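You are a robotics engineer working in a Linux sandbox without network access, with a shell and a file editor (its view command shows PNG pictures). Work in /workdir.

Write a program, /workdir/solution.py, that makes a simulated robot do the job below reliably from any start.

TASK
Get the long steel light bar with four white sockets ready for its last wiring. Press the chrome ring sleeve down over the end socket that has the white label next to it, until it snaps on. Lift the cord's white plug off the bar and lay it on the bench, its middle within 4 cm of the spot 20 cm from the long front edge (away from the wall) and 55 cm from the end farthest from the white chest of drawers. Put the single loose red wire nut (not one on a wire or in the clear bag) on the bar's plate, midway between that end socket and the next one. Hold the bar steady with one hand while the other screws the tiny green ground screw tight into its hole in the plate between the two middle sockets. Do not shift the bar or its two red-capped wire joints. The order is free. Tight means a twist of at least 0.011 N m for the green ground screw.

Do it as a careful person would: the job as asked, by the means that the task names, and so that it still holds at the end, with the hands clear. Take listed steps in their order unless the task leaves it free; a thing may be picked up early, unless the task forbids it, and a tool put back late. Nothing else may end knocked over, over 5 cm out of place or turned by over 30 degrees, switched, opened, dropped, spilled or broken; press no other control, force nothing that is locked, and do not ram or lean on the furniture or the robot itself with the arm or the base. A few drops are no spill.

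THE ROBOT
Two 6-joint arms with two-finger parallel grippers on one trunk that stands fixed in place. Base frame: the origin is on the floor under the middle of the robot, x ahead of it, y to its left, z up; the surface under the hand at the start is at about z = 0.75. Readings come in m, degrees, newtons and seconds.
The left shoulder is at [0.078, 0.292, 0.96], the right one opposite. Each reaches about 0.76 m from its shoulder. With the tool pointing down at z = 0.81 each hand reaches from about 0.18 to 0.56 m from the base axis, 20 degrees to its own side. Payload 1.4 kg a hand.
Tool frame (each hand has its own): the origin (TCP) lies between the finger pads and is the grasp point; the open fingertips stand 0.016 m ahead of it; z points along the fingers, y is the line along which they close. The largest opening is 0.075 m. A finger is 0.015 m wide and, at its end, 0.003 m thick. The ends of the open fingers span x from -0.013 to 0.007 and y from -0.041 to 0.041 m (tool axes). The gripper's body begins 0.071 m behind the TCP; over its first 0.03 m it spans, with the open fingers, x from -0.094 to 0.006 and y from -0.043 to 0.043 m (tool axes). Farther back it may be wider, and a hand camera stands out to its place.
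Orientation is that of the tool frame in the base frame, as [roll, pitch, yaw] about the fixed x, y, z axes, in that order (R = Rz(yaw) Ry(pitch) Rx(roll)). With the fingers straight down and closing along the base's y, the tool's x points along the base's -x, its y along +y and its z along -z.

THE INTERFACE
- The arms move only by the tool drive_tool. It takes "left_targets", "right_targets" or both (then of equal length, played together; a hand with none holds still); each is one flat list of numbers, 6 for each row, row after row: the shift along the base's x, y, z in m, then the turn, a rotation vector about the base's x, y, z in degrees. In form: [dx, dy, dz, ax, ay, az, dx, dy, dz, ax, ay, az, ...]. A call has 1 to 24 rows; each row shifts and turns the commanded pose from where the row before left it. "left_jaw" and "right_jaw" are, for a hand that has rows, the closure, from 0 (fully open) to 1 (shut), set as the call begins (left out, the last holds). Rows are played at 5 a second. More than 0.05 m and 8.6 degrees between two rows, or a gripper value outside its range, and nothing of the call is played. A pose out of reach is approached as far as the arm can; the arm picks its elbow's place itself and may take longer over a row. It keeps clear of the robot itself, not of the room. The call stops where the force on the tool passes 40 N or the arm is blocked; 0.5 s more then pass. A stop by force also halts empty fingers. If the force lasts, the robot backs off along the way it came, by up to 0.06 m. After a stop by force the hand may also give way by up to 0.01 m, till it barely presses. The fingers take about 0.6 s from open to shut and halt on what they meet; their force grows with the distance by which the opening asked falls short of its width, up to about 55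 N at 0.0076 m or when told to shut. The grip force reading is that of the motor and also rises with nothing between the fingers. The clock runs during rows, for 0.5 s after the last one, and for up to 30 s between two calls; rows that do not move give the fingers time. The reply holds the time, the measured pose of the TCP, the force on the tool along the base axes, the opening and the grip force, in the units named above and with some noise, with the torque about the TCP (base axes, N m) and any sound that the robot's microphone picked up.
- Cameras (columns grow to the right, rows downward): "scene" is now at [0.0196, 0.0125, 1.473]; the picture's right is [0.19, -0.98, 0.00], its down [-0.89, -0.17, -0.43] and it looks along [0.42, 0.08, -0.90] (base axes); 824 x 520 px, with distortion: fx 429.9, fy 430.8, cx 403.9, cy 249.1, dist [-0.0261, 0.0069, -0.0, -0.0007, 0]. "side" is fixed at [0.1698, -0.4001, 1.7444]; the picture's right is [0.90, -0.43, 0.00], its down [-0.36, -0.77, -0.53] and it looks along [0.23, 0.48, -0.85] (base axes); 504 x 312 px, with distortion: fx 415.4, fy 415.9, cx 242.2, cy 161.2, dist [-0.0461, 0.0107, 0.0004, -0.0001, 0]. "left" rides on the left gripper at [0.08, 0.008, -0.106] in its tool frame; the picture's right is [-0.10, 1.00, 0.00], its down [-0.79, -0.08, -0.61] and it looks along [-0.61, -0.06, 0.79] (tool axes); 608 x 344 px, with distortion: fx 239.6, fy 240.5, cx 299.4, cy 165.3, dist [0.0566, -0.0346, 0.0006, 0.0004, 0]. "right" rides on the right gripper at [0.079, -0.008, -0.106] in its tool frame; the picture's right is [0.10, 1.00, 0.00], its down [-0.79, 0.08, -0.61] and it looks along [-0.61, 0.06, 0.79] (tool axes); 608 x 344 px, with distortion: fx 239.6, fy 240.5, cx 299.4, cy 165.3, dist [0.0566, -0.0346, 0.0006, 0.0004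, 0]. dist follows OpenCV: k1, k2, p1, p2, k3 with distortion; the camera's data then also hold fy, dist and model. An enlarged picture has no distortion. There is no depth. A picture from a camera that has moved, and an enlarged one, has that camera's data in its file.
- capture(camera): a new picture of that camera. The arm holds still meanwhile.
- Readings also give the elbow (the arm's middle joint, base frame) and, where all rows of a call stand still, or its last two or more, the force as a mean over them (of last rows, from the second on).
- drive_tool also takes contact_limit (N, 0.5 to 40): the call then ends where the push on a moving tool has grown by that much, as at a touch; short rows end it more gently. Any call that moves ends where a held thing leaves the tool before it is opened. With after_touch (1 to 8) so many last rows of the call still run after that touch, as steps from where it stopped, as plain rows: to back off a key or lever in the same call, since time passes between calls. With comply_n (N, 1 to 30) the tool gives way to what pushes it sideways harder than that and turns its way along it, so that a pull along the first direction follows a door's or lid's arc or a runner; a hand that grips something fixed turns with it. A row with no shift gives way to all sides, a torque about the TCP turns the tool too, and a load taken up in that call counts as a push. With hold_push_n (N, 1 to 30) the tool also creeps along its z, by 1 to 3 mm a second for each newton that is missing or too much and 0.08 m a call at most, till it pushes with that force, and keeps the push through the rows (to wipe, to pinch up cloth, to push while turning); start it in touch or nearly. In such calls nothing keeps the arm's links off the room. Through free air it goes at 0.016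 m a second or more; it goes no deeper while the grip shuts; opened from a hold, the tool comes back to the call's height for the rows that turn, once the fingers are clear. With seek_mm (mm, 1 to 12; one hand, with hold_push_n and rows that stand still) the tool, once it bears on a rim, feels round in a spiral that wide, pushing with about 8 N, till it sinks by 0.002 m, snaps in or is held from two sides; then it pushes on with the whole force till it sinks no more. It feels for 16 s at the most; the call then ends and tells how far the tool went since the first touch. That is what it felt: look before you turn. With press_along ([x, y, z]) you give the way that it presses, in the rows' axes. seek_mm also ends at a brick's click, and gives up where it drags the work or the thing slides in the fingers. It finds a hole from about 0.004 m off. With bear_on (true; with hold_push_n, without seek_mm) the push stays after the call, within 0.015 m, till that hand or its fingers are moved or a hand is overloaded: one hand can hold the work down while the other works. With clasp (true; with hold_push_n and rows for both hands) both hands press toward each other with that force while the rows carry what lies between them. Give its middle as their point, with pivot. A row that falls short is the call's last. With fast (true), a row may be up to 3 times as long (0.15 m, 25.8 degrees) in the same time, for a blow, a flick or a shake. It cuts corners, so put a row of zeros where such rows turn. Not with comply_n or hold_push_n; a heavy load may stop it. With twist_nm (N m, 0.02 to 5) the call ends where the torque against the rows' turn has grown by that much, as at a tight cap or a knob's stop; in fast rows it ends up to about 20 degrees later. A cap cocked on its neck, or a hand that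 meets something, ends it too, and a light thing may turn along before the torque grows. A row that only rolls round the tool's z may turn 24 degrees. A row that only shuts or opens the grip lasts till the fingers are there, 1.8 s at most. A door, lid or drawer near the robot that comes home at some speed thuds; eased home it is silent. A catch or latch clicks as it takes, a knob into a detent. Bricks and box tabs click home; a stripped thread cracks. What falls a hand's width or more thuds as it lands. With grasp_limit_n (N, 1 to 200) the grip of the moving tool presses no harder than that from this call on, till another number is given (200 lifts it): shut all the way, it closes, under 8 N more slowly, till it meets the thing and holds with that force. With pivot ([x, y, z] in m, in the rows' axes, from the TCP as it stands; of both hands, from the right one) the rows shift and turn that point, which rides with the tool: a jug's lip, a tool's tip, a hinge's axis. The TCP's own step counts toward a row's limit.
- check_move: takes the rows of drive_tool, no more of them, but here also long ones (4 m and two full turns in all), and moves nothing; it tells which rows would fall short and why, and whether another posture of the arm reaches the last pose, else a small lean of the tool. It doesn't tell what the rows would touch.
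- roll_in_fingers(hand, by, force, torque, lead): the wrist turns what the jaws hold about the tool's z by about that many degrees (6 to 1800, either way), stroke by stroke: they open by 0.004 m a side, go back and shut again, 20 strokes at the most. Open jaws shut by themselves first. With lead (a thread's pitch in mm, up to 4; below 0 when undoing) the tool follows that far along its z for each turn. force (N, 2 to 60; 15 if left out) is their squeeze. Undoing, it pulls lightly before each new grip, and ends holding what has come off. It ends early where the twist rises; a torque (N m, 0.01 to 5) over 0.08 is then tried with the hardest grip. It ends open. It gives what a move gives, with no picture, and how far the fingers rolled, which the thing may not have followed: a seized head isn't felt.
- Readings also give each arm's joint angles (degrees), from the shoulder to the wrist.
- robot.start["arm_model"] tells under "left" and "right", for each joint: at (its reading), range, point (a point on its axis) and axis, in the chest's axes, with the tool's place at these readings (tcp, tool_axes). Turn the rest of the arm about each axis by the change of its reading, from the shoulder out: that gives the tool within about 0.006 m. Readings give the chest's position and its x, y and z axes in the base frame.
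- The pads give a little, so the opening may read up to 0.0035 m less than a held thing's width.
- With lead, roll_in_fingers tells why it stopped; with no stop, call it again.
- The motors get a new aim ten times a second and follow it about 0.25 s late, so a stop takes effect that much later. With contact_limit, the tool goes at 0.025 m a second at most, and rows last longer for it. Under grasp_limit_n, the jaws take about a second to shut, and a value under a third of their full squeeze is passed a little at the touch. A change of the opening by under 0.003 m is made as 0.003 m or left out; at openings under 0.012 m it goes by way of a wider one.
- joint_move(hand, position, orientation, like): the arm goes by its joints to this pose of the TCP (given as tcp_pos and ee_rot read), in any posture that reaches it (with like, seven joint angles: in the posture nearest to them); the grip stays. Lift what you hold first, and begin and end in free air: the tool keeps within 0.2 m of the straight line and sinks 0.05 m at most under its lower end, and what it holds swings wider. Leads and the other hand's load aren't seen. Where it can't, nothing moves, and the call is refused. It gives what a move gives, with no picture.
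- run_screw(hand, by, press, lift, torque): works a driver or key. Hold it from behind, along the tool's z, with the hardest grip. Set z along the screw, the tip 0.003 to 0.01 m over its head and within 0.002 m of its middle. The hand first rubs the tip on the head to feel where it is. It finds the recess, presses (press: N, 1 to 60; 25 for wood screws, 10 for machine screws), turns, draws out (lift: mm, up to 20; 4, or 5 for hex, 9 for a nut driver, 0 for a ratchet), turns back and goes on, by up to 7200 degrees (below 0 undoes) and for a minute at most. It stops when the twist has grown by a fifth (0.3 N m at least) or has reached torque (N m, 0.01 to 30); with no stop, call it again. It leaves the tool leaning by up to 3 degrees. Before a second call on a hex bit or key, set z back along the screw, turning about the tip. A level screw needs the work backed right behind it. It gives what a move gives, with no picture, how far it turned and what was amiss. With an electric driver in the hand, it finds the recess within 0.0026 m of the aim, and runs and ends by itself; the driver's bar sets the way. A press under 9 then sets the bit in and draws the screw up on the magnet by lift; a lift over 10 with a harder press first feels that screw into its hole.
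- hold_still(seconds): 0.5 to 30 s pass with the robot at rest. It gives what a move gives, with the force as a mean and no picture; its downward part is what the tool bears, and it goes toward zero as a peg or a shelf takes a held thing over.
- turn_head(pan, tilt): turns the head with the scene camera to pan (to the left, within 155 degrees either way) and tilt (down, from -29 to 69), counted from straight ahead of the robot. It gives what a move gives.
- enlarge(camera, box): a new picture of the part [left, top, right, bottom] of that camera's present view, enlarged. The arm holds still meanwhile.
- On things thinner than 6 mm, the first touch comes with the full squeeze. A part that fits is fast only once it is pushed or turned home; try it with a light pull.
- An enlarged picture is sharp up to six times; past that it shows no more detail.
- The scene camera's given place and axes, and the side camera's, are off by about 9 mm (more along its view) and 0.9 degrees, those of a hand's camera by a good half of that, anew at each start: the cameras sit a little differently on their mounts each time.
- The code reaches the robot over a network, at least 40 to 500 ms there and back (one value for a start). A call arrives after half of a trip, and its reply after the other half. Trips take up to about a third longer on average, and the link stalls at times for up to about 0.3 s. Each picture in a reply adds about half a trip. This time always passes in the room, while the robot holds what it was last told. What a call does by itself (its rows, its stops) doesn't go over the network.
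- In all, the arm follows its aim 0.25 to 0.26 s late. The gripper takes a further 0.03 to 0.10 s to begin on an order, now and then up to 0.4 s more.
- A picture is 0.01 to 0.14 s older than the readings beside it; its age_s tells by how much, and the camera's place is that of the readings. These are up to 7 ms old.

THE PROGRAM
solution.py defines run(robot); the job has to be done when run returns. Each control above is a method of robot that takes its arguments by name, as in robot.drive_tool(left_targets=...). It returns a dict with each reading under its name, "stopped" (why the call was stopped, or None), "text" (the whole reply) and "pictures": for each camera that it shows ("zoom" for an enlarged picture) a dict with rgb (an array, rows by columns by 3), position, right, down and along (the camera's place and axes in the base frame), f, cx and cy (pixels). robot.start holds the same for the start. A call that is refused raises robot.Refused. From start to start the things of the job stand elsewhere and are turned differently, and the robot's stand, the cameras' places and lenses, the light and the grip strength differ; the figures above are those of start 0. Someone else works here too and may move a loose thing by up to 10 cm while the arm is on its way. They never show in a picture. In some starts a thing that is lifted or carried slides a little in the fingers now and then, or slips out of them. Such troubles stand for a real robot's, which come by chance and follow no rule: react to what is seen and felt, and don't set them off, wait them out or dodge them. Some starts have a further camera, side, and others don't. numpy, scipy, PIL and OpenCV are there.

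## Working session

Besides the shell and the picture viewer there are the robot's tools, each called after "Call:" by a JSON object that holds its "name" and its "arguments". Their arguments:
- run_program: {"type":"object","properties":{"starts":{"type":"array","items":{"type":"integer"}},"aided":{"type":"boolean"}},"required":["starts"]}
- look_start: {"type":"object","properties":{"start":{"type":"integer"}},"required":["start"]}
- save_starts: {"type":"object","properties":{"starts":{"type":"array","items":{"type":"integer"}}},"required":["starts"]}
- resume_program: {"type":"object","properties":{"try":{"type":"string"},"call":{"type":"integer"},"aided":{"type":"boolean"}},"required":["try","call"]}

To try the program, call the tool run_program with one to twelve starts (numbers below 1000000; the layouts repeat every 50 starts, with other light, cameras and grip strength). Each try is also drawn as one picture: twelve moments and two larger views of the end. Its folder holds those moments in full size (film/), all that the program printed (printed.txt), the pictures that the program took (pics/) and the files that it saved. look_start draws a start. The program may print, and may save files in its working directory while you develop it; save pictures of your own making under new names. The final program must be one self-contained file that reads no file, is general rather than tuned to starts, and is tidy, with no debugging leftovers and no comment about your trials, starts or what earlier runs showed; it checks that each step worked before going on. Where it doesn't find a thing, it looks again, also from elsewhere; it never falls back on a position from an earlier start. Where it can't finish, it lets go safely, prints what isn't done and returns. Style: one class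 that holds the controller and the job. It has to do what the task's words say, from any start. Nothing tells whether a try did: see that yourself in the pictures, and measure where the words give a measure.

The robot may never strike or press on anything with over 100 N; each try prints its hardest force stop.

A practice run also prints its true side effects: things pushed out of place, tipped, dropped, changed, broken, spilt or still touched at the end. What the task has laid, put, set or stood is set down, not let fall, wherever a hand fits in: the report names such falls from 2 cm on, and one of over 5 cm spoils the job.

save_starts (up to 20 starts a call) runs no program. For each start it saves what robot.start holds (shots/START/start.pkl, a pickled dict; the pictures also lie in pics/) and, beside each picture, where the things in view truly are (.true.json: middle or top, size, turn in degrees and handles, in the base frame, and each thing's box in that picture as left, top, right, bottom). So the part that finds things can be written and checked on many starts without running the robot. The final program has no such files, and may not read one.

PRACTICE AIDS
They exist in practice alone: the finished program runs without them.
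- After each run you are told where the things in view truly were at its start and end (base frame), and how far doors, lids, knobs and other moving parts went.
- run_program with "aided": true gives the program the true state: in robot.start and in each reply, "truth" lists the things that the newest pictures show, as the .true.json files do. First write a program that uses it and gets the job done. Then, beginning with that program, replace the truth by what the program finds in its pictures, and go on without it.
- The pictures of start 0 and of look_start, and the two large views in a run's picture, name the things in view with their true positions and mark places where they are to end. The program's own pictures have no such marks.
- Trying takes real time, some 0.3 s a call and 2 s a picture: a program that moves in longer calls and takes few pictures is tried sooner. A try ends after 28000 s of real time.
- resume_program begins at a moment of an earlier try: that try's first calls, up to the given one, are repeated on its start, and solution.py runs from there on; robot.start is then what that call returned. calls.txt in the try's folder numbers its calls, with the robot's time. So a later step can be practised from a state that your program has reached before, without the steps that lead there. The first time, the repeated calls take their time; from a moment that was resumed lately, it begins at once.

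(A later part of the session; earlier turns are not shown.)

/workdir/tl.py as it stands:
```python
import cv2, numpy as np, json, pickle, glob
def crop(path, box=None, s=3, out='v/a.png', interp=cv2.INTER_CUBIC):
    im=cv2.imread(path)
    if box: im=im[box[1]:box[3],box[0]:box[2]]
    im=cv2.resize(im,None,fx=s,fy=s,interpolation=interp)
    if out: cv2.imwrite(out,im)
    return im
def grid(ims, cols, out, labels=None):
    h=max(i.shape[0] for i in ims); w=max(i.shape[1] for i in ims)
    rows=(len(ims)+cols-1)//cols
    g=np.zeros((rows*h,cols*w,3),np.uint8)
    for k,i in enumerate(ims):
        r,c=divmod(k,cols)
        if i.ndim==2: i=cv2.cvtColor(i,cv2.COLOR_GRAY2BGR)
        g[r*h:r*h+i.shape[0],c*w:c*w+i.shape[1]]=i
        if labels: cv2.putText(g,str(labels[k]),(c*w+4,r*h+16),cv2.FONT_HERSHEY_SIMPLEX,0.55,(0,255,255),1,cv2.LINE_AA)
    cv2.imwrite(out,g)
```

Call:
{"name": "run_program", "arguments": {"starts": [0], "aided": true}}

```text
start 0: the program ran to its end; ended at 5 s after 7 calls; force stops 0; side effects: none; picture: runs/004_start0/film.png
truly, at the start (base frame, m): fourth lampholder middle [0.529, -0.147, 0.767], turned to 0.0 degrees (shut -2.0, open 2.0); extension cord plug middle [0.506, -0.038, 0.76], turned -121.0 degrees; bench top top [0.46, -0.11, 0.75], turned -90.0 degrees; spare wire nut middle [0.312, -0.083, 0.762], turned -38.0 degrees; light bar last gap top [0.514, -0.076, 0.752], turned -84.0 degrees; vanity light bar middle [0.507, 0.069, 0.76], turned -84.0 degrees; wire nut middle [0.428, 0.068, 0.757], turned -127.0 degrees; black wire splice middle [0.437, 0.062, 0.757], turned -127.0 degrees; wire nut middle [0.418, 0.044, 0.757], turned -152.0 degrees; white wire splice middle [0.423, 0.035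, 0.757], turned -152.0 degrees; second lampholder middle [0.499, 0.142, 0.767], turned to 0.0 degrees (shut -2.0, open 2.0); white lead middle [0.494, 0.016, 0.78]; black lead middle [0.501, 0.012, 0.784]; live cord tail middle [0.447, 0.001, 0.753]; plug-in lampholder middle [0.49, -0.645, 0.803], turned -90.0 degrees; neutral cord tail middle [0.431, -0.015, 0.753]
truly, at the end (base frame, m): fourth lampholder middle [0.529, -0.147, 0.767], turned to 0.0 degrees (shut -2.0, open 2.0); extension cord plug middle [0.506, -0.038, 0.76], turned -121.0 degrees; bench top top [0.46, -0.11, 0.75], turned -90.0 degrees; spare wire nut middle [0.312, -0.083, 0.762], turned -38.0 degrees; light bar last gap top [0.514, -0.076, 0.752], turned -84.0 degrees; vanity light bar middle [0.507, 0.069, 0.76], turned -84.0 degrees; plug-in lampholder middle [0.49, -0.645, 0.803], turned -90.0 degrees; blister pack lid middle [0.509, 0.421, 0.812], turned -2.0 degrees; globe bulb middle [0.509, 0.391, 0.791], turned 88.0 degrees; globe bulb middle [0.473, 0.451, 0.791], turned -92.0 degrees; reset button middle [0.48, -0.684, 0.792], slid to -0.0 (shut 0.0, open 0.003); test button middle [0.5, -0.684, 0.792], slid to -0.0 (shut 0.0, open 0.003); bulb blister pack middle [0.509, 0.421, 0.771], turned -2.0 degrees; first lampholder middle [0.485, 0.286, 0.767], turned to 0.0 degrees (shut -2.0, open 2.0); power block switch middle [0.49, -0.742, 0.794], turned to -12.0 degrees (shut -12.0, open 12.0); battery cap middle [0.574, -0.527, 0.759], turned 99.0 degrees
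truly, parts that move: fourth lampholder turns from -2 (shut) to 2 (open) degrees: 0 at the start, 0 to 0 on the way, 0 at the end; second lampholder turns from -2 (shut) to 2 (open) degrees: 0 at the start, 0 to 0 on the way, 0 at the end; reset button slides from 0 (shut) to 3 (open) mm: -0 at the start, -0 to -0 on the way, -0 at the end; test button slides from 0 (shut) to 3 (open) mm: -0 at the start, -0 to -0 on the way, -0 at the end; first lampholder turns from -2 (shut) to 2 (open) degrees: 0 at the start, 0 to 0 on the way, 0 at the end; power block switch turns from -12 (shut) to 12 (open) degrees: -12 at the start, -12 to -12 on the way, -12 at the end
.7, 'cy': 893.8, 'age_s': 0.052, 'rgb': (517, 824, 3)}
[{'name': 'fourth lampholder', 'centre': [0.529, -0.147, 0.767], 'moves': 'turns', 'axis': [0.0, 0.0, 1.0], 'pivot': [0.529, -0.147, 0.75], 'now': 0.0, 'shut_open': [-2.0, 2.0]}, {'name': 'extension cord plug', 'centre': [0.506, -0.038, 0.76], 'size': [0.023, 0.015, 0.05], 'yaw': -121.0, 'tilt': 90, 'foot_top_z': [0.752, 0.767]}, {'name': 'bench top', 'top': [0.46, -0.11, 0.75], 'size': [1.7, 0.69], 'yaw': -90.0}, {'name': 'spare wire nut', 'centre': [0.312, -0.083, 0.762], 'size': [0.014, 0.014, 0.024], 'yaw': -38.0, 'tilt': 0, 'foot_top_z': [0.75, 0.774]}, {'name': 'light bar last gap', 'top': [0.514, -0.076, 0.752], 'size': [0.1, 0.08], 'yaw': -84.0}, {'name': 'vanity light bar', 'centre': [0.507, 0.069, 0.76], 'size': [0.482, 0.106, 0.02], 'yaw': -84.0, 'tilt': 0, 'foot_top_z': [0.75, 0.77]}, {'name': 'plug-in lampholder', 'centre': [0.49, -0.645, 0.803], 'size': [0.035, 0.035, 0.057], 'yaw': -90.0, 'tilt': 0, 'foot_top_z': [0.774, 0.831]}, {'name': 'blister pack lid', 'centre': [0.509, 0.421, 0.812], 'size': [0.2, 0.154, 0.04], 'yaw': -2.0, 'tilt': 0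, 'foot_top_z': [0.792, 0.832]}, {'name': 'globe bulb', 'centre': [0.509, 0.391, 0.791], 'size': [0.077, 0.077, 0.1], 'yaw': 88.0, 'tilt': 88, 'foot_top_z': [0.75, 0.831]}, {'name': 'globe bulb', 'centre': [0.473, 0.451, 0.791], 'size': [0.077, 0.077, 0.1], 'yaw': -92.0, 'tilt': 88, 'foot_top_z': [0.75, 0.831]}, {'name': 'reset button', 'centre': [0.48, -0.684, 0.792], 'handles': [[0.48, -0.684, 0.795]], 'moves': 'slides', 'axis': [0.0, 0.0, -1.0], 'now': -0.0, 'shut_open': [0.0, 0.003]}, {'name': 'test button', 'centre': [0.5, -0.684, 0.792], 'handles': [[0.5, -0.684, 0.795]], 'moves': 'slides', 'axis': [0.0, 0.0, -1.0], 'now': -0.0, 'shut_open': [0.0, 0.003]}, {'name': 'bulb blister pack', 'centre': [0.509, 0.421, 0.771], 'size': [0.2, 0.154, 0.042], 'yaw': -2.0, 'tilt': 0, 'foot_top_z': [0.75, 0.791]}, {'name': 'first lampholder', 'centre': [0.485, 0.286, 0.767], 'moves': 'turns', 'axis': [0.0, 0.0, 1.0], 'pivot': [0.485, 0.286, 0.75], 'now': 0.0, 'shut_open': [-2.0, 2.0]}, {'name': 'power block switch', 'centre': [0.49, -0.742, 0.794], 'handles': [[0.49, -0.752, 0.8], [0.49, -0.73, 0.796]], 'moves': 'turns', 'axis': [1.0, 0.0, 0.0], 'pivot': [0.49, -0.742, 0.792], 'now': -12.0, 'shut_open': [-12.0, 12.0]}, {'name': 'battery cap', 'centre': [0.574, -0.527, 0.759], 'size': [0.018, 0.018, 0.006], 'yaw': 99.0, 'tilt': 90, 'foot_top_z': [0.75, 0.769]}]
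```

```bash
cd /workdir; ls -R runs/004_start0; cat runs/004_start0/calls.txt; cut -c1-600 runs/004_start0/printed.txt | head -120
```

```text
runs/004_start0:
calls.txt
film
film.png
pics
printed.txt
solution.py

runs/004_start0/film:
00_0s.png
01_0s.png
02_0s.png
03_3s.png
04_3s.png
05_3s.png
06_3s.png
07_3s.png
08_3s.png
09_5s.png
10_5s.png
11_5s.png

runs/004_start0/pics:
000_left.json
000_left.png
000_right.json
000_right.png
000_scene.json
000_scene.png
000_side.json
000_side.png
002_scene.json
002_scene.png
003_zoom.json
003_zoom.png
004_zoom.json
004_zoom.png
005_zoom.json
005_zoom.png
006_zoom.json
006_zoom.png
007_zoom.json
007_zoom.png
1 2.3 s drive_tool
2 2.5 s capture
3 2.9 s enlarge
4 3.3 s enlarge
5 3.7 s enlarge
6 4.1 s enlarge
7 4.6 s enlarge
[{'name': 'fourth lampholder', 'centre': [0.529, -0.147, 0.767], 'moves': 'turns', 'axis': [0.0, 0.0, 1.0], 'pivot': [0.529, -0.147, 0.75], 'now': 0.0, 'shut_open': [-2.0, 2.0]}, {'name': 'extension cord plug', 'centre': [0.506, -0.038, 0.76], 'size': [0.023, 0.015, 0.05], 'yaw': -121.0, 'tilt': 90, 'foot_top_z': [0.752, 0.767]}, {'name': 'bench top', 'top': [0.46, -0.11, 0.75], 'size': [1.7, 0.69], 'yaw': -90.0}, {'name': 'spare wire nut', 'centre': [0.312, -0.083, 0.762], 'size': [0.014, 0.014, 0.024], 'yaw': -38.0, 'tilt': 0, 'foot_top_z': [0.75, 0.774]}, {'name': 'light bar last gap', 'top
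time_s: 2.3
left_tcp_pos: [0.37, 0.3776, 1.0113]
left_ee_rot: [179.6, 0.2, 179.9]
left_ft_force: [-5.3, -2.2, -2.8]
left_wrist_torque: [0.11, -0.04, 0.06]
left_width: 0.075
left_grasp_force: 0.1
left_joint angles: [-12.2, 20.6, 0.0, 72.9, 86.2, 90.3, -12.3]
left_elbow: [0.1702, 0.324, 1.2071]
right_tcp_pos: [0.3224, -0.5318, 0.9319]
right_ee_rot: [-179.4, 0.4, 179.8]
right_ft_force: [0.5, -0.2, -0.2]
right_wrist_torque: [0.0, 0.0, -0.02]
right_width: 0.075
right_grasp_force: 0.0
right_joint angles: [-37.1, 24.8, 0.0, 85.1, 69.4, 90.2, -36.9]
right_elbow: [0.164, -0.3791, 1.2]
left joints allow a turn about the tool's z of: [110.0, -130.0]
right joints allow a turn about the tool's z of: [160.0, -80.0]
chest position: [-0.0, -0.0002, 0.9602]
chest axes: [[1.0, 0.0, 0.0], [0.0, 1.0, 0.0], [0.0, 0.0, 1.0]]
head pan, tilt: [10.7, 64.6]
{'stopped': None, 'time_s': 2.3, 'left_tcp_pos': [0.37, 0.3776, 1.0113], 'left_ee_rot': [179.6, 0.2, 179.9], 'left_ft_force': [-5.3, -2.2, -2.8], 'left_wrist_torque': [0.11, -0.04, 0.06], 'left_width': 0.075, 'left_grasp_force': 0.1, 'left_joint angles': [-12.2, 20.6, 0.0, 72.9, 86.2, 90.3, -12.3], 'left_elbow': [0.1702, 0.324, 1.2071], 'right_tcp_pos': [0.3224, -0.5318, 0.9319], 'right_ee_rot': [-179.4, 0.4, 179.8], 'right_ft_force': [0.5, -0.2, -0.2], 'right_wrist_torque': [0.0, 0.0, -0.02], 'right_width': 0.075, 'right_grasp_force': 0.0, 'right_joint angles': [-37.1, 24.8, 0.0, 85.1, 69.4, 
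taken
4.82 times; it has an f, cx and cy of its own
{'position': array([0.0196, 0.0125, 1.473 ]), 'right': array([ 0.1862, -0.9825,  0.    ]), 'down': array([-0.8872, -0.1681, -0.4297]), 'along': array([ 0.4222,  0.08  , -0.903 ]), 'f': 2072.0, 'cx': 599.9, 'cy': 623.5, 'age_s': 0.051, 'rgb': (517, 824, 3)}
4.81 times; it has an f, cx and cy of its own
{'position': array([0.0196, 0.0125, 1.473 ]), 'right': array([ 0.1861, -0.9825,  0.    ]), 'down': array([-0.8872, -0.1681, -0.4297]), 'along': array([ 0.4222,  0.08  , -0.903 ]), 'f': 2067.0, 'cx': 19.0, 'cy': 623.2, 'age_s': 0.052, 'rgb': (517, 824, 3)}
8.20 times; it has an f, cx and cy of its own
{'position': array([0.0196, 0.0125, 1.473 ]), 'right': array([ 0.1861, -0.9825,  0.    ]), 'down': array([-0.8872, -0.1681, -0.4297]), 'along': array([ 0.4222,  0.08  , -0.903 ]), 'f': 3524.7, 'cx': 197.1, 'cy': 894.8, 'age_s': 0.043, 'rgb': (517, 824, 3)}
8.10 times; it has an f, cx and cy of its own
{'position': array([0.0196, 0.0125, 1.473 ]), 'right': array([ 0.1861, -0.9825,  0.    ]), 'down': array([-0.8872, -0.1681, -0.4297]), 'along': array([ 0.4222,  0.08  , -0.903 ]), 'f': 3483.5, 'cx': -943.6, 'cy': 971.8, 'age_s': 0.044, 'rgb': (517, 824, 3)}
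8.18 times; it has an f, cx and cy of its own
{'position': array([0.0196, 0.0125, 1.473 ]), 'right': array([ 0.1861, -0.9825,  0.    ]), 'down': array([-0.8872, -0.1681, -0.4297]), 'along': array([ 0.4222,  0.08  , -0.903 ]), 'f': 3515.1, 'cx': -130.7, 'cy': 893.8, 'age_s': 0.052, 'rgb': (517, 824, 3)}
[{'name': 'fourth lampholder', 'centre': [0.529, -0.147, 0.767], 'moves': 'turns', 'axis': [0.0, 0.0, 1.0], 'pivot': [0.529, -0.147, 0.75], 'now': 0.0, 'shut_open': [-2.0, 2.0]}, {'name': 'extension cord plug', 'centre': [0.506, -0.038, 0.76], 'size': [0.023, 0.015, 0.05], 'yaw': -121.0, 'tilt': 90, 'foot_top_z': [0.752, 0.767]}, {'name': 'bench top', 'top': [0.46, -0.11, 0.75], 'size': [1.7, 0.69], 'yaw': -90.0}, {'name': 'spare wire nut', 'centre': [0.312, -0.083, 0.762], 'size': [0.014, 0.014, 0.024], 'yaw': -38.0, 'tilt': 0, 'foot_top_z': [0.75, 0.774]}, {'name': 'light bar last gap', 'top
```

View /workdir/runs/004_start0/film.png

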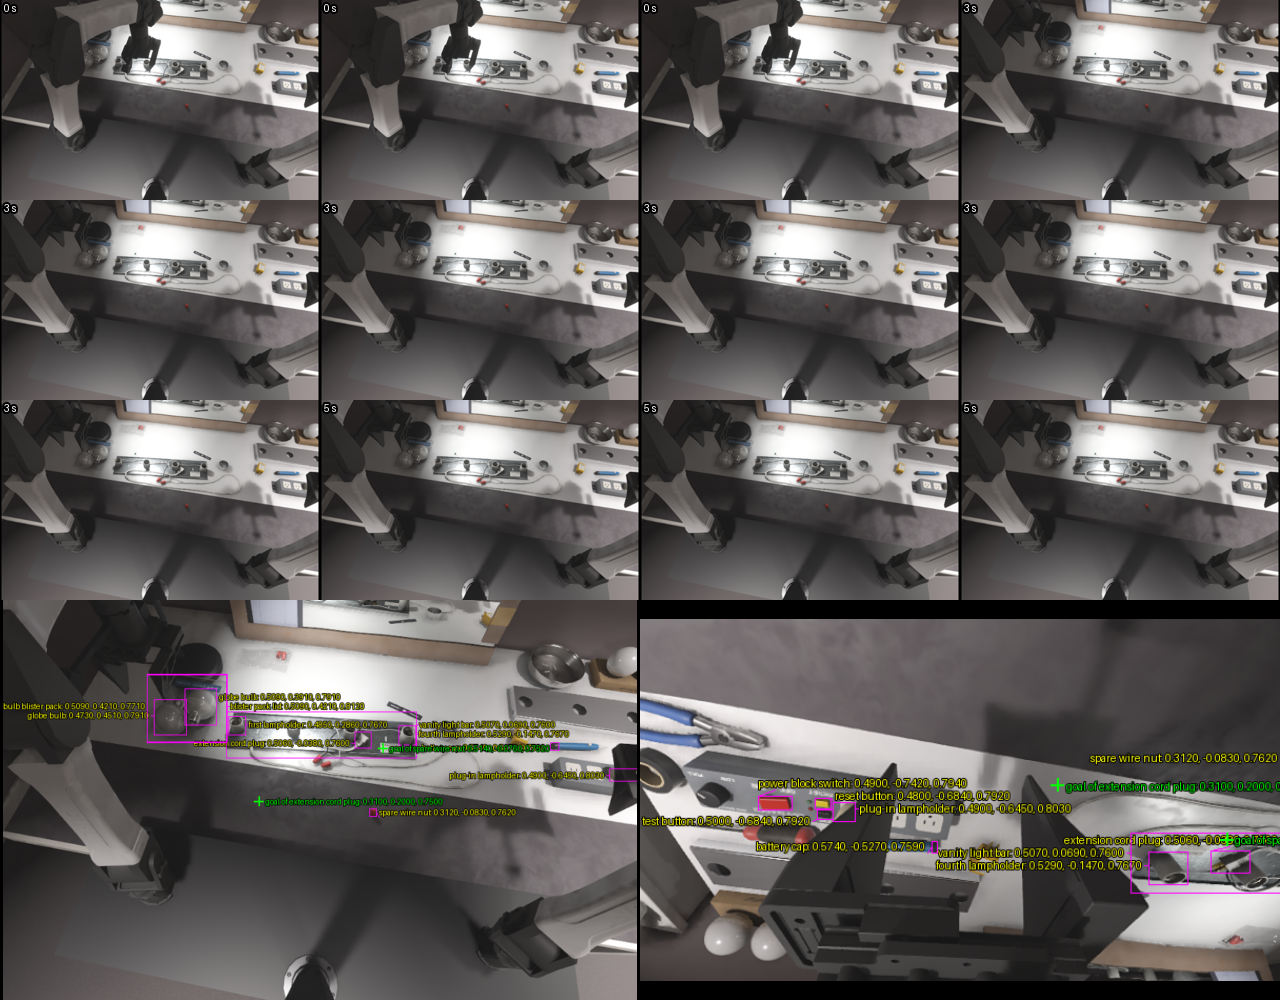

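```bash
cd /workdir; python3 -c "
from tl import *
grid([cv2.imread(f'runs/004_start0/pics/00{i}_zoom.png') for i in (3,4,5,6)],2,'v/b.png')
"
```

```text
(no output)
```

View /workdir/v/b.png

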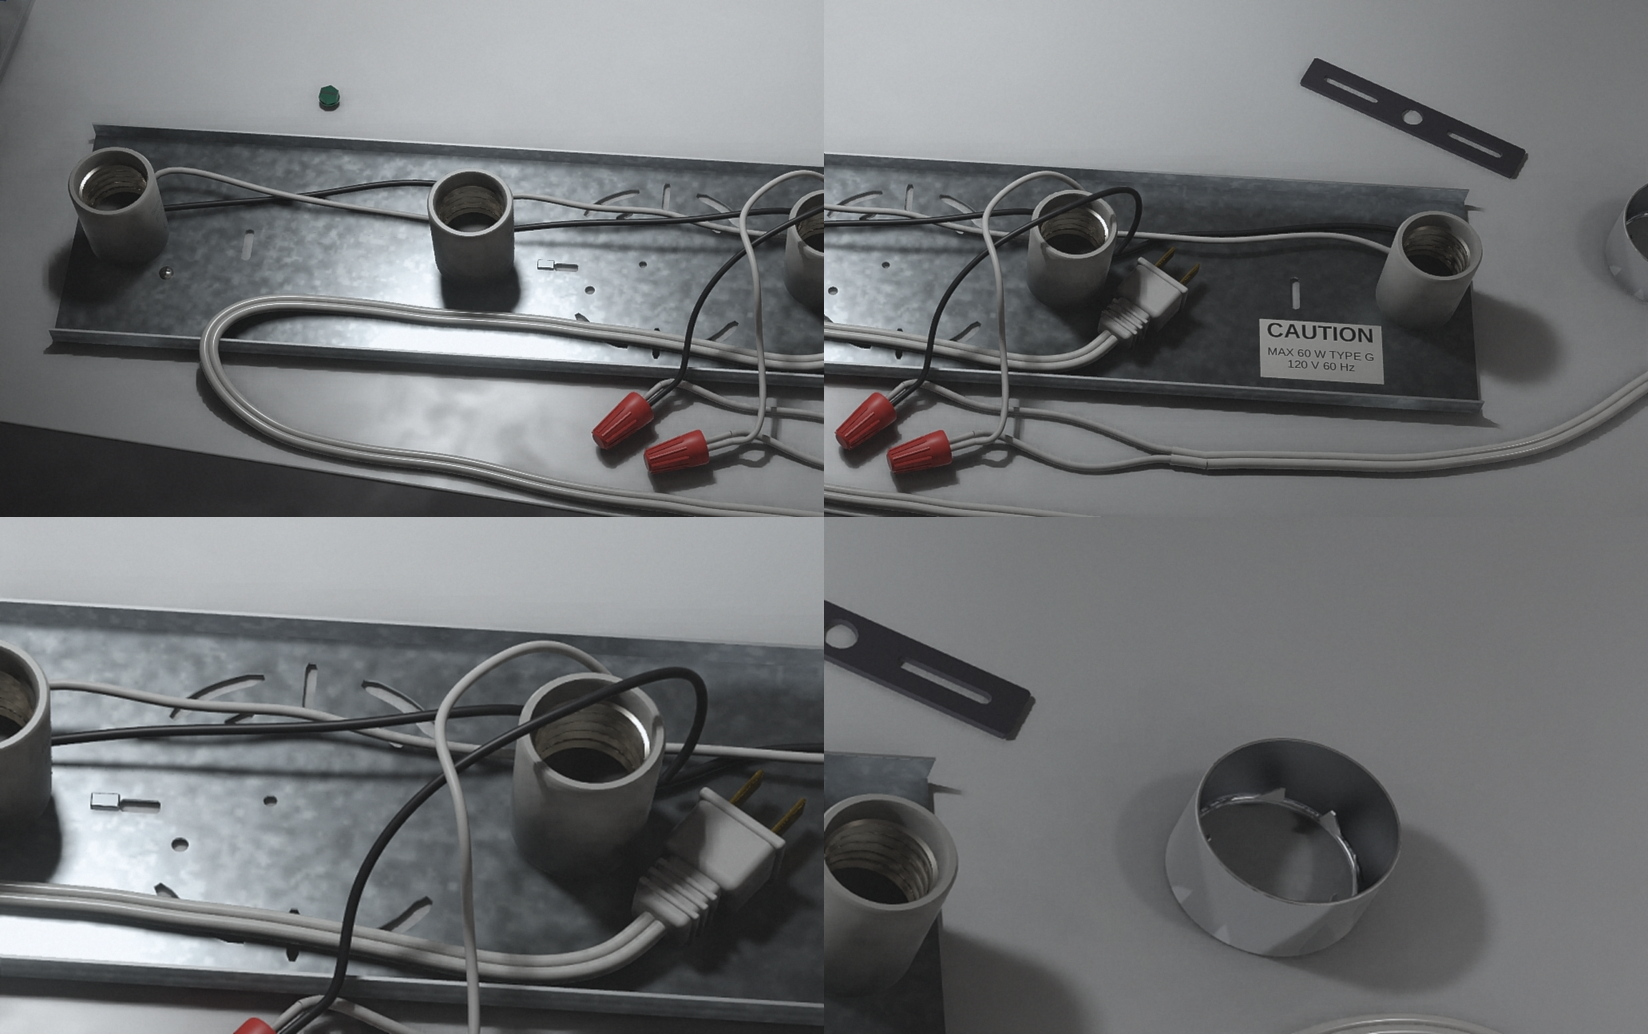

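```bash
cd /workdir
cat > devlib.py <<'EOF'
import numpy as np, pickle, os
from scipy.spatial.transform import Rotation as Rot
def rpy(a): return Rot.from_euler('xyz',a,degrees=True)
DOWN=Rot.from_matrix(np.diag([-1.,1,-1]))
def ori(yaw=0,tilt=0,tdir=None):
    t=np.radians(yaw if tdir is None else tdir)
    return Rot.from_rotvec(np.radians(tilt)*np.array([np.sin(t),-np.cos(t),0]))*Rot.from_euler('z',yaw,degrees=True)*DOWN
class Dev:
    def __init__(s,robot):
        s.r=robot; s.last=dict(robot.start); s.log=[]
    def upd(s,r):
        for k,v in r.items():
            if k not in('pictures',): s.last[k]=v
        return r
    def pos(s,h): return np.array(s.last[h+'_tcp_pos'])
    def rot(s,h): return rpy(s.last[h+'_ee_rot'])
    def show(s,h,tag=''):
        L=s.last
        print(tag,'t',L['time_s'],L[h+'_tcp_pos'],L[h+'_ee_rot'],'F',L[h+'_ft_force'],'w',L[h+'_width'],L[h+'_grasp_force'],'q',L[h+'_joint angles'],L.get('stopped'))
    def rows(s,h,rows,jaw=None,**kw):
        a={h+'_targets':[float(x) for x in np.ravel(rows)]}
        if jaw is not None: a[h+'_jaw']=jaw
        return s.upd(s.r.drive_tool(**a,**kw))
    def rel(s,h,d,rv=(0,0,0),step=0.03,tail=0,**kw):
        d=np.array(d,float); rv=np.array(rv,float)
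        n=int(max(1,np.ceil(np.linalg.norm(d)/step),np.ceil(np.linalg.norm(rv)/7)))
        return s.rows(h,[np.r_[d/n,rv/n]]*n+[np.zeros(6)]*tail,**kw)
    def goto(s,h,p,R=None,**kw):
        rv=(R*s.rot(h).inv()).as_rotvec(degrees=True) if R is not None else np.zeros(3)
        return s.rel(h,np.array(p)-s.pos(h),rv,**kw)
    def cap(s,c): return s.r.capture(camera=c)['pictures'][c]
    def zoom(s,c,box): return s.r.enlarge(camera=c,box=[int(b) for b in box])['pictures']['zoom']
def proj(p,X):
    d=np.atleast_2d(X)-p['position']; z=d@p['along']
    return np.c_[p['cx']+p['f']*(d@p['right'])/z,p['cy']+p['f']*(d@p['down'])/z]
EOF
cat > solution.py <<'EOF'
import os,sys
print(os.getcwd(),os.listdir('.'))
sys.path.insert(0,'/workdir')
from devlib import *
def run(robot):
    d=Dev(robot); h='left'
    for X in ([0.545,0.09,0.78],[0.56,0.09,0.78],[0.62,0.2,0.78]):
        rv=(ori(0)*d.rot(h).inv()).as_rotvec(degrees=True)
        r=robot.check_move(left_targets=list(np.array(X)-d.pos(h))+list(rv)); print({k:v for k,v in r.items()})
    d.goto(h,[0.50,0.17,0.86],ori(0)); d.show(h,'goto')
    for i in range(3): d.rel(h,[0,0,0]); d.show(h,'zero')
    for ax in range(3):
        for sg in (1,-1):
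            for i in range(5):
                v=np.zeros(3); v[ax]=sg*0.001; d.rel(h,v); d.show(h,str(v))
    p=d.cap(h)
    d.goto(h,[0.53,0.2,0.82],ori(0,5)); d.show(h,'goto')
    p=d.cap(h)
    d.zoom(h,[200,80,400,193])
    d.rel(h,[0,0,0],jaw=1,tail=4); d.show(h,'shut')
    d.zoom(h,[240,100,341,157])
    d.cap(h)
    d.rel(h,[0,0,0.04],jaw=0)
    d.goto(h,[0.49,0.09,0.86],ori(0)); 
    d.goto(h,[0.49,0.09,0.82],ori(0)); d.show(h,'goto')
    d.cap(h)
    d.zoom(h,[200,60,400,173])
    d.cap('scene')
EOF
```

```text
(no output)
```

Call:
{"name": "run_program", "arguments": {"starts": [0]}}

```text
start 0: the program ran to its end; ended at 47 s after 50 calls; force stops 0; side effects: none; picture: runs/005_start0/film.png
truly, at the start (base frame, m): fourth lampholder middle [0.529, -0.147, 0.767], turned to 0.0 degrees (shut -2.0, open 2.0); extension cord plug middle [0.506, -0.038, 0.76], turned -121.0 degrees; bench top top [0.46, -0.11, 0.75], turned -90.0 degrees; spare wire nut middle [0.312, -0.083, 0.762], turned -38.0 degrees; light bar last gap top [0.514, -0.076, 0.752], turned -84.0 degrees; vanity light bar middle [0.507, 0.069, 0.76], turned -84.0 degrees; wire nut middle [0.428, 0.068, 0.757], turned -127.0 degrees; black wire splice middle [0.437, 0.062, 0.757], turned -127.0 degrees; wire nut middle [0.418, 0.044, 0.757], turned -152.0 degrees; white wire splice middle [0.423, 0.035, 0.757], turned -152.0 degrees; second lampholder middle [0.499, 0.142, 0.767], turned to 0.0 degrees (shut -2.0, open 2.0); white lead middle [0.494, 0.016, 0.78]; black lead middle [0.501, 0.012, 0.784]; live cord tail middle [0.447, 0.001, 0.753]; plug-in lampholder middle [0.49, -0.645, 0.803], turned -90.0 degrees; neutral cord tail middle [0.431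, -0.015, 0.753]
truly, at the end (base frame, m): fourth lampholder middle [0.529, -0.147, 0.767], turned to 0.0 degrees (shut -2.0, open 2.0); extension cord plug middle [0.506, -0.038, 0.76], turned -121.0 degrees; bench top top [0.46, -0.11, 0.75], turned -90.0 degrees; spare wire nut middle [0.312, -0.083, 0.762], turned -38.0 degrees; light bar last gap top [0.514, -0.076, 0.752], turned -84.0 degrees; vanity light bar middle [0.507, 0.069, 0.76], turned -84.0 degrees; second lampholder middle [0.499, 0.142, 0.767], turned to 0.0 degrees (shut -2.0, open 2.0); white lead middle [0.494, 0.016, 0.78]; black lead middle [0.501, 0.012, 0.784]; black wire splice middle [0.437, 0.062, 0.757], turned -127.0 degrees; wire nut middle [0.428, 0.068, 0.757], turned -127.0 degrees; wire nut middle [0.418, 0.044, 0.757], turned -152.0 degrees; white wire splice middle [0.423, 0.035, 0.757], turned -152.0 degrees; third lampholder middle [0.514, -0.003, 0.767], turned to 0.0 degrees (shut -2.0, open 2.0); live cord tail middle [0.447, 0.001, 0.753]; neutral cord tail middle [0.431, -0.015, 0.753]
truly, parts that move: fourth lampholder turns from -2 (shut) to 2 (open) degrees: 0 at the start, 0 to 0 on the way, 0 at the end; second lampholder turns from -2 (shut) to 2 (open) degrees: 0 at the start, 0 to 0 on the way, 0 at the end; first lampholder turns from -2 (shut) to 2 (open) degrees: 0 at the start, 0 to 0 on the way, 0 at the end; third lampholder turns from -2 (shut) to 2 (open) degrees: 0 at the start, 0 to 0 on the way, 0 at the end
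] w 0.075 0.1 q [14.7, 60.5, 0.0, 42.5, 78.0, 90.0, 14.9] None
[ 0.    -0.001  0.   ] t 23.7 [0.4973, 0.1729, 0.8541] [179.7, -0.9, -179.9] F [-0.5, 0.0, -1.9] w 0.075 0.1 q [14.8, 60.4, 0.0, 42.5, 78.0, 90.0, 14.9] None
[ 0.    -0.001  0.   ] t 24.6 [0.4993, 0.172, 0.857] [179.8, -0.4, -180.0] F [-2.3, 0.6, -1.5] w 0.075 0.0 q [14.8, 60.5, 0.0, 41.7, 78.3, 90.0, 14.9] None
[ 0.    -0.001  0.   ] t 25.7 [0.4992, 0.1717, 0.857] [179.8, -0.4, -180.0] F [-4.8, 0.9, -1.9] w 0.075 0.0 q [14.9, 60.5, 0.0, 41.7, 78.3, 90.0, 14.9] None
[0.    0.    0.001] t 26.8 [0.4993, 0.1716, 0.8572] [179.9, -0.4, -180.0] F [3.5, -0.8, -0.4] w 0.075 0.0 q [14.9, 60.4, 0.0, 41.8, 78.2, 90.0, 14.9] None
[0.    0.    0.001] t 27.8 [0.4988, 0.1716, 0.8573] [179.8, -0.5, -180.0] F [1.2, -0.1, -0.8] w 0.075 0.1 q [14.9, 60.4, 0.0, 41.7, 78.3, 90.0, 14.9] None
[0.    0.    0.001] t 28.8 [0.4979, 0.1714, 0.8575] [179.8, -0.7, 179.9] F [-1.9, 1.3, -1.7] w 0.075 0.1 q [15.0, 60.5, 0.0, 41.7, 78.6, 90.0, 14.9] None
[0.    0.    0.001] t 29.8 [0.498, 0.1714, 0.8576] [179.8, -0.7, 179.9] F [0.0, 1.5, -1.3] w 0.075 0.1 q [15.0, 60.4, 0.0, 41.7, 78.6, 90.0, 14.9] None
[0.    0.    0.001] t 30.8 [0.5001, 0.1712, 0.8626] [179.9, -0.1, 179.9] F [9.0, -2.6, 0.2] w 0.075 0.0 q [14.9, 60.5, 0.0, 40.4, 79.3, 90.0, 14.9] None
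[ 0.     0.    -0.001] t 31.8 [0.5, 0.1714, 0.8624] [179.9, -0.2, -180.0] F [3.5, -1.7, -0.3] w 0.075 0.1 q [14.9, 60.5, 0.0, 40.4, 79.3, 90.0, 14.9] None
[ 0.     0.    -0.001] t 32.8 [0.4989, 0.1712, 0.8606] [179.9, -0.4, 179.9] F [6.6, -1.7, 0.0] w 0.075 0.1 q [15.0, 60.4, 0.0, 41.0, 79.0, 90.0, 14.9] None
[ 0.     0.    -0.001] t 33.8 [0.4991, 0.1717, 0.8607] [179.9, -0.4, 180.0] F [8.0, -2.6, 0.9] w 0.075 0.1 q [14.9, 60.4, 0.0, 41.0, 79.0, 90.0, 14.9] None
[ 0.     0.    -0.001] t 34.8 [0.4991, 0.1713, 0.8604] [179.9, -0.4, 180.0] F [1.0, -0.3, 0.0] w 0.075 0.1 q [14.9, 60.5, 0.0, 41.0, 78.9, 90.0, 14.9] None
[ 0.     0.    -0.001] t 35.7 [0.4983, 0.1715, 0.8567] [179.8, -0.6, 180.0] F [1.2, 0.1, 0.0] w 0.075 0.0 q [14.9, 60.4, 0.0, 42.0, 78.2, 90.0, 14.9] None
goto t 37.3 [0.5324, 0.1948, 0.8277] [-179.4, 6.1, -179.8] F [4.1, -1.5, 1.9] w 0.075 0.1 q [11.7, 60.4, 0.0, 47.7, 65.8, 90.7, 11.8] None
shut t 40.7 [0.5329, 0.1959, 0.8269] [-179.4, 6.2, -180.0] F [-0.7, -0.2, 0.9] w 0.0 42.9 q [11.6, 60.4, 0.0, 47.8, 65.6, 90.7, 11.6] None
goto t 45.8 [0.4907, 0.0905, 0.8208] [179.6, -0.5, -179.9] F [-1.1, 1.3, -0.3] w 0.0748 0.0 q [23.9, 71.2, 0.0, 29.0, 80.4, 90.2, 23.9] None
```

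```bash
cd /workdir; cut -c1-700 runs/005_start0/printed.txt | head -26; ls runs/005_start0 runs/005_start0/pics;  python3 -c "
from tl import *
fs=sorted(f for f in glob.glob('runs/005_start0/pics/*.png') if '000_' not in f)
print(fs)
grid([cv2.imread(f) for f in fs[:7]],3,'v/b.png',[f[-12:] for f in fs])
"
```

```text
/workdir/runs/005_start0 ['.link', 'solution.py', 'printed.txt', 'pics']
{'stopped': None, 'text': 'left hand would fall short: row 1 (row 1: joint 4 at its end (1 is at the shoulder); short by 0.052 m and 0.0 degrees; no clear posture reaches the last pose from here; it does with the tool turned by [0.0, -15.0, 0.0] degrees about the base axes)', 'left hand would fall short': 'row 1 (row 1: joint 4 at its end (1 is at the shoulder); short by 0.052 m and 0.0 degrees; no clear posture reaches the last pose from here; it does with the tool turned by [0.0, -15.0, 0.0] degrees about the base axes)', 'pictures': {}}
{'stopped': None, 'text': 'left hand would fall short: row 1 (row 1: joint 4 at its end (1 is at the shoulder); short by 0.071 m and 0.0 degrees; no clear posture reaches the last pose from here; it does with the tool turned by [0.0, -30.0, 0.0] degrees about the base axes)', 'left hand would fall short': 'row 1 (row 1: joint 4 at its end (1 is at the shoulder); short by 0.071 m and 0.0 degrees; no clear posture reaches the last pose from here; it does with the tool turned by [0.0, -30.0, 0.0] degrees about the base axes)', 'pictures': {}}
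{'stopped': None, 'text': 'left hand would fall short: row 1 (row 1: joint 4 at its end (1 is at the shoulder); short by 0.113 m and 0.0 degrees; no clear posture reaches the last pose from here; it does with the tool turned by [0.0, -30.0, 0.0] degrees about the base axes)', 'left hand would fall short': 'row 1 (row 1: joint 4 at its end (1 is at the shoulder); short by 0.113 m and 0.0 degrees; no clear posture reaches the last pose from here; it does with the tool turned by [0.0, -30.0, 0.0] degrees about the base axes)', 'pictures': {}}
goto t 2.7 [0.5013, 0.1677, 0.8663] [-179.9, 0.4, -180.0] F [-15.1, 3.3, -1.8] w 0.075 0.1 q [15.2, 60.4, 0.0, 39.5, 79.6, 90.0, 15.3] None
zero t 3.7 [0.5023, 0.1683, 0.8666] [-179.9, 0.5, -179.9] F [-7.2, 0.7, -0.8] w 0.075 0.0 q [15.2, 60.5, 0.0, 39.3, 79.6, 90.0, 15.2] None
zero t 4.7 [0.5023, 0.1683, 0.8666] [-179.9, 0.5, -179.9] F [-5.8, 1.4, -0.3] w 0.075 0.0 q [15.2, 60.5, 0.0, 39.3, 79.6, 90.0, 15.2] None
zero t 5.7 [0.5023, 0.1683, 0.8666] [-179.9, 0.5, -179.9] F [-6.5, 1.4, -1.1] w 0.075 0.0 q [15.2, 60.5, 0.0, 39.3, 79.6, 90.0, 15.2] None
[0.001 0.    0.   ] t 6.6 [0.5024, 0.1683, 0.8665] [-179.9, 0.5, -179.9] F [-6.8, 2.2, -0.3] w 0.075 0.0 q [15.2, 60.5, 0.0, 39.3, 79.6, 90.0, 15.2] None
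[0.001 0.    0.   ] t 7.6 [0.5031, 0.1684, 0.8661] [-179.9, 0.6, -179.9] F [-8.1, 1.8, -0.2] w 0.075 0.1 q [15.1, 60.8, 0.0, 38.8, 79.8, 90.0, 15.2] None
[0.001 0.    0.   ] t 8.6 [0.5038, 0.1682, 0.8659] [-179.9, 0.6, -179.9] F [0.7, 0.2, 0.2] w 0.075 0.0 q [15.1, 61.1, 0.0, 38.2, 80.0, 90.0, 15.2] None
[0.001 0.    0.   ] t 9.6 [0.5045, 0.1681, 0.8654] [-179.9, 0.6, -179.9] F [-7.8, 1.1, -0.4] w 0.075 0.0 q [15.1, 61.6, 0.0, 37.4, 80.4, 90.0, 15.2] None
[0.001 0.    0.   ] t 10.5 [0.5052, 0.168, 0.8652] [-179.9, 0.6, -179.9] F [-14.0, 4.7, -1.8] w 0.075 0.1 q [15.1, 62.0, 0.0, 36.8, 80.6, 90.0, 15.2] None
[-0.001  0.     0.   ] t 11.5 [0.5054, 0.1682, 0.865] [-179.9, 0.6, -179.9] F [7.0, -2.0, 0.9] w 0.075 0.0 q [15.1, 61.9, 0.0, 37.1, 80.4, 90.0, 15.2] None
[-0.001  0.     0.   ] t 12.5 [0.5042, 0.1686, 0.8622] [180.0, 0.3, -179.9] F [3.4, -1.3, 1.7] w 0.075 0.0 q [15.1, 61.8, 0.0, 37.9, 80.1, 90.0, 15.2] None
[-0.001  0.     0.   ] t 13.6 [0.502, 0.169, 0.8586] [179.9, -0.2, -179.9] F [4.8, -2.4, 0.2] w 0.075 0.0 q [15.1, 61.7, 0.0, 38.9, 79.7, 90.0, 15.2] None
[-0.001  0.     0.   ] t 14.6 [0.4998, 0.1694, 0.8551] [179.8, -0.7, -179.9] F [5.7, -2.7, 0.5] w 0.075 0.1 q [15.1, 61.5, 0.0, 40.2, 79.0, 90.0, 15.2] None
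[-0.001  0.     0.   ] t 15.6 [0.4987, 0.17, 0.8535] [179.7, -0.8, -179.9] F [13.3, -3.7, 1.1] w 0.075 0.1 q [15.1, 61.2, 0.0, 41.2, 78.4, 90.0, 15.2] None
[0.    0.001 0.   ] t 16.6 [0.498, 0.1712, 0.8532] [179.7, -0.9, -179.8] F [12.5, -3.6, 1.0] w 0.075 0.1 q [15.0, 60.8, 0.0, 42.0, 78.1, 90.0, 15.1] None
[0.    0.001 0.   ] t 17.9 [0.498, 0.1714, 0.8533] [179.7, -0.9, -179.8] F [12.3, -3.9, -0.5] w 0.075 0.0 q [14.9, 60.8, 0.0, 42.0, 78.1, 90.0, 15.1] None
[0.    0.001 0.   ] t 18.9 [0.4979, 0.1714, 0.8531] [179.7, -0.9, -179.8] F [5.2, -2.4, -0.3] w 0.075 0.2 q [14.9, 60.9, 0.0, 42.0, 78.2, 90.0, 15.1] None
[0.    0.001 0.   ] t 19.8 [0.4985, 0.1736, 0.8537] [179.7, -0.9, -179.8] F [7.8, -3.0, -0.4] w 0.075 0.1 q [14.7, 60.7, 0.0, 42.1, 78.1, 90.0, 14.9] None
[0.    0.001 0.   ] t 20.8 [0.4978, 0.1742, 0.8535] [179.7, -0.9, -179.8] F [8.0, -1.8, 0.0] w 0.075 0.1 q [14.6, 60.4, 0.0, 42.7, 77.8, 90.1, 14.8] None
[ 0.    -0.001  0.   ] t 21.8 [0.4976, 0.1739, 0.8535] [179.7, -0.9, -179.8] F [6.2, -2.0, 0.4] w 0.075 0.1 q [14.7, 60.4, 0.0, 42.8, 77.8, 90.1, 14.9] None
[ 0.    -0.001  0.   ] t 22.7 [0.4977, 0.1738, 0.8541] [179.7, -0.9, -179.8] F [-2.7, 0.4, -1.9] w 0.075 0.1 q [14.7, 60.5, 0.0, 42.5, 78.0, 90.0, 14.9] None
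[ 0.    -0.001  0.   ] t 23.7 [0.4973, 0.1729, 0.8541] [179.7, -0.9, -179.9] F [-0.5, 0.0, -1.9] w 0.075 0.1 q [14.8, 60.4, 0.0, 42.5, 78.0, 90.0, 14.9] None
runs/005_start0:
calls.txt
film
film.png
pics
printed.txt
solution.py

runs/005_start0/pics:
000_left.json
000_left.png
000_right.json
000_right.png
000_scene.json
000_scene.png
000_side.json
000_side.png
044_left.json
044_left.png
046_left.json
046_left.png
047_zoom.json
047_zoom.png
050_zoom.json
050_zoom.png
051_left.json
051_left.png
056_left.json
056_left.png
057_zoom.json
057_zoom.png
058_scene.json
058_scene.png
['runs/005_start0/pics/044_left.png', 'runs/005_start0/pics/046_left.png', 'runs/005_start0/pics/047_zoom.png', 'runs/005_start0/pics/050_zoom.png', 'runs/005_start0/pics/051_left.png', 'runs/005_start0/pics/056_left.png', 'runs/005_start0/pics/057_zoom.png', 'runs/005_start0/pics/058_scene.png']
```

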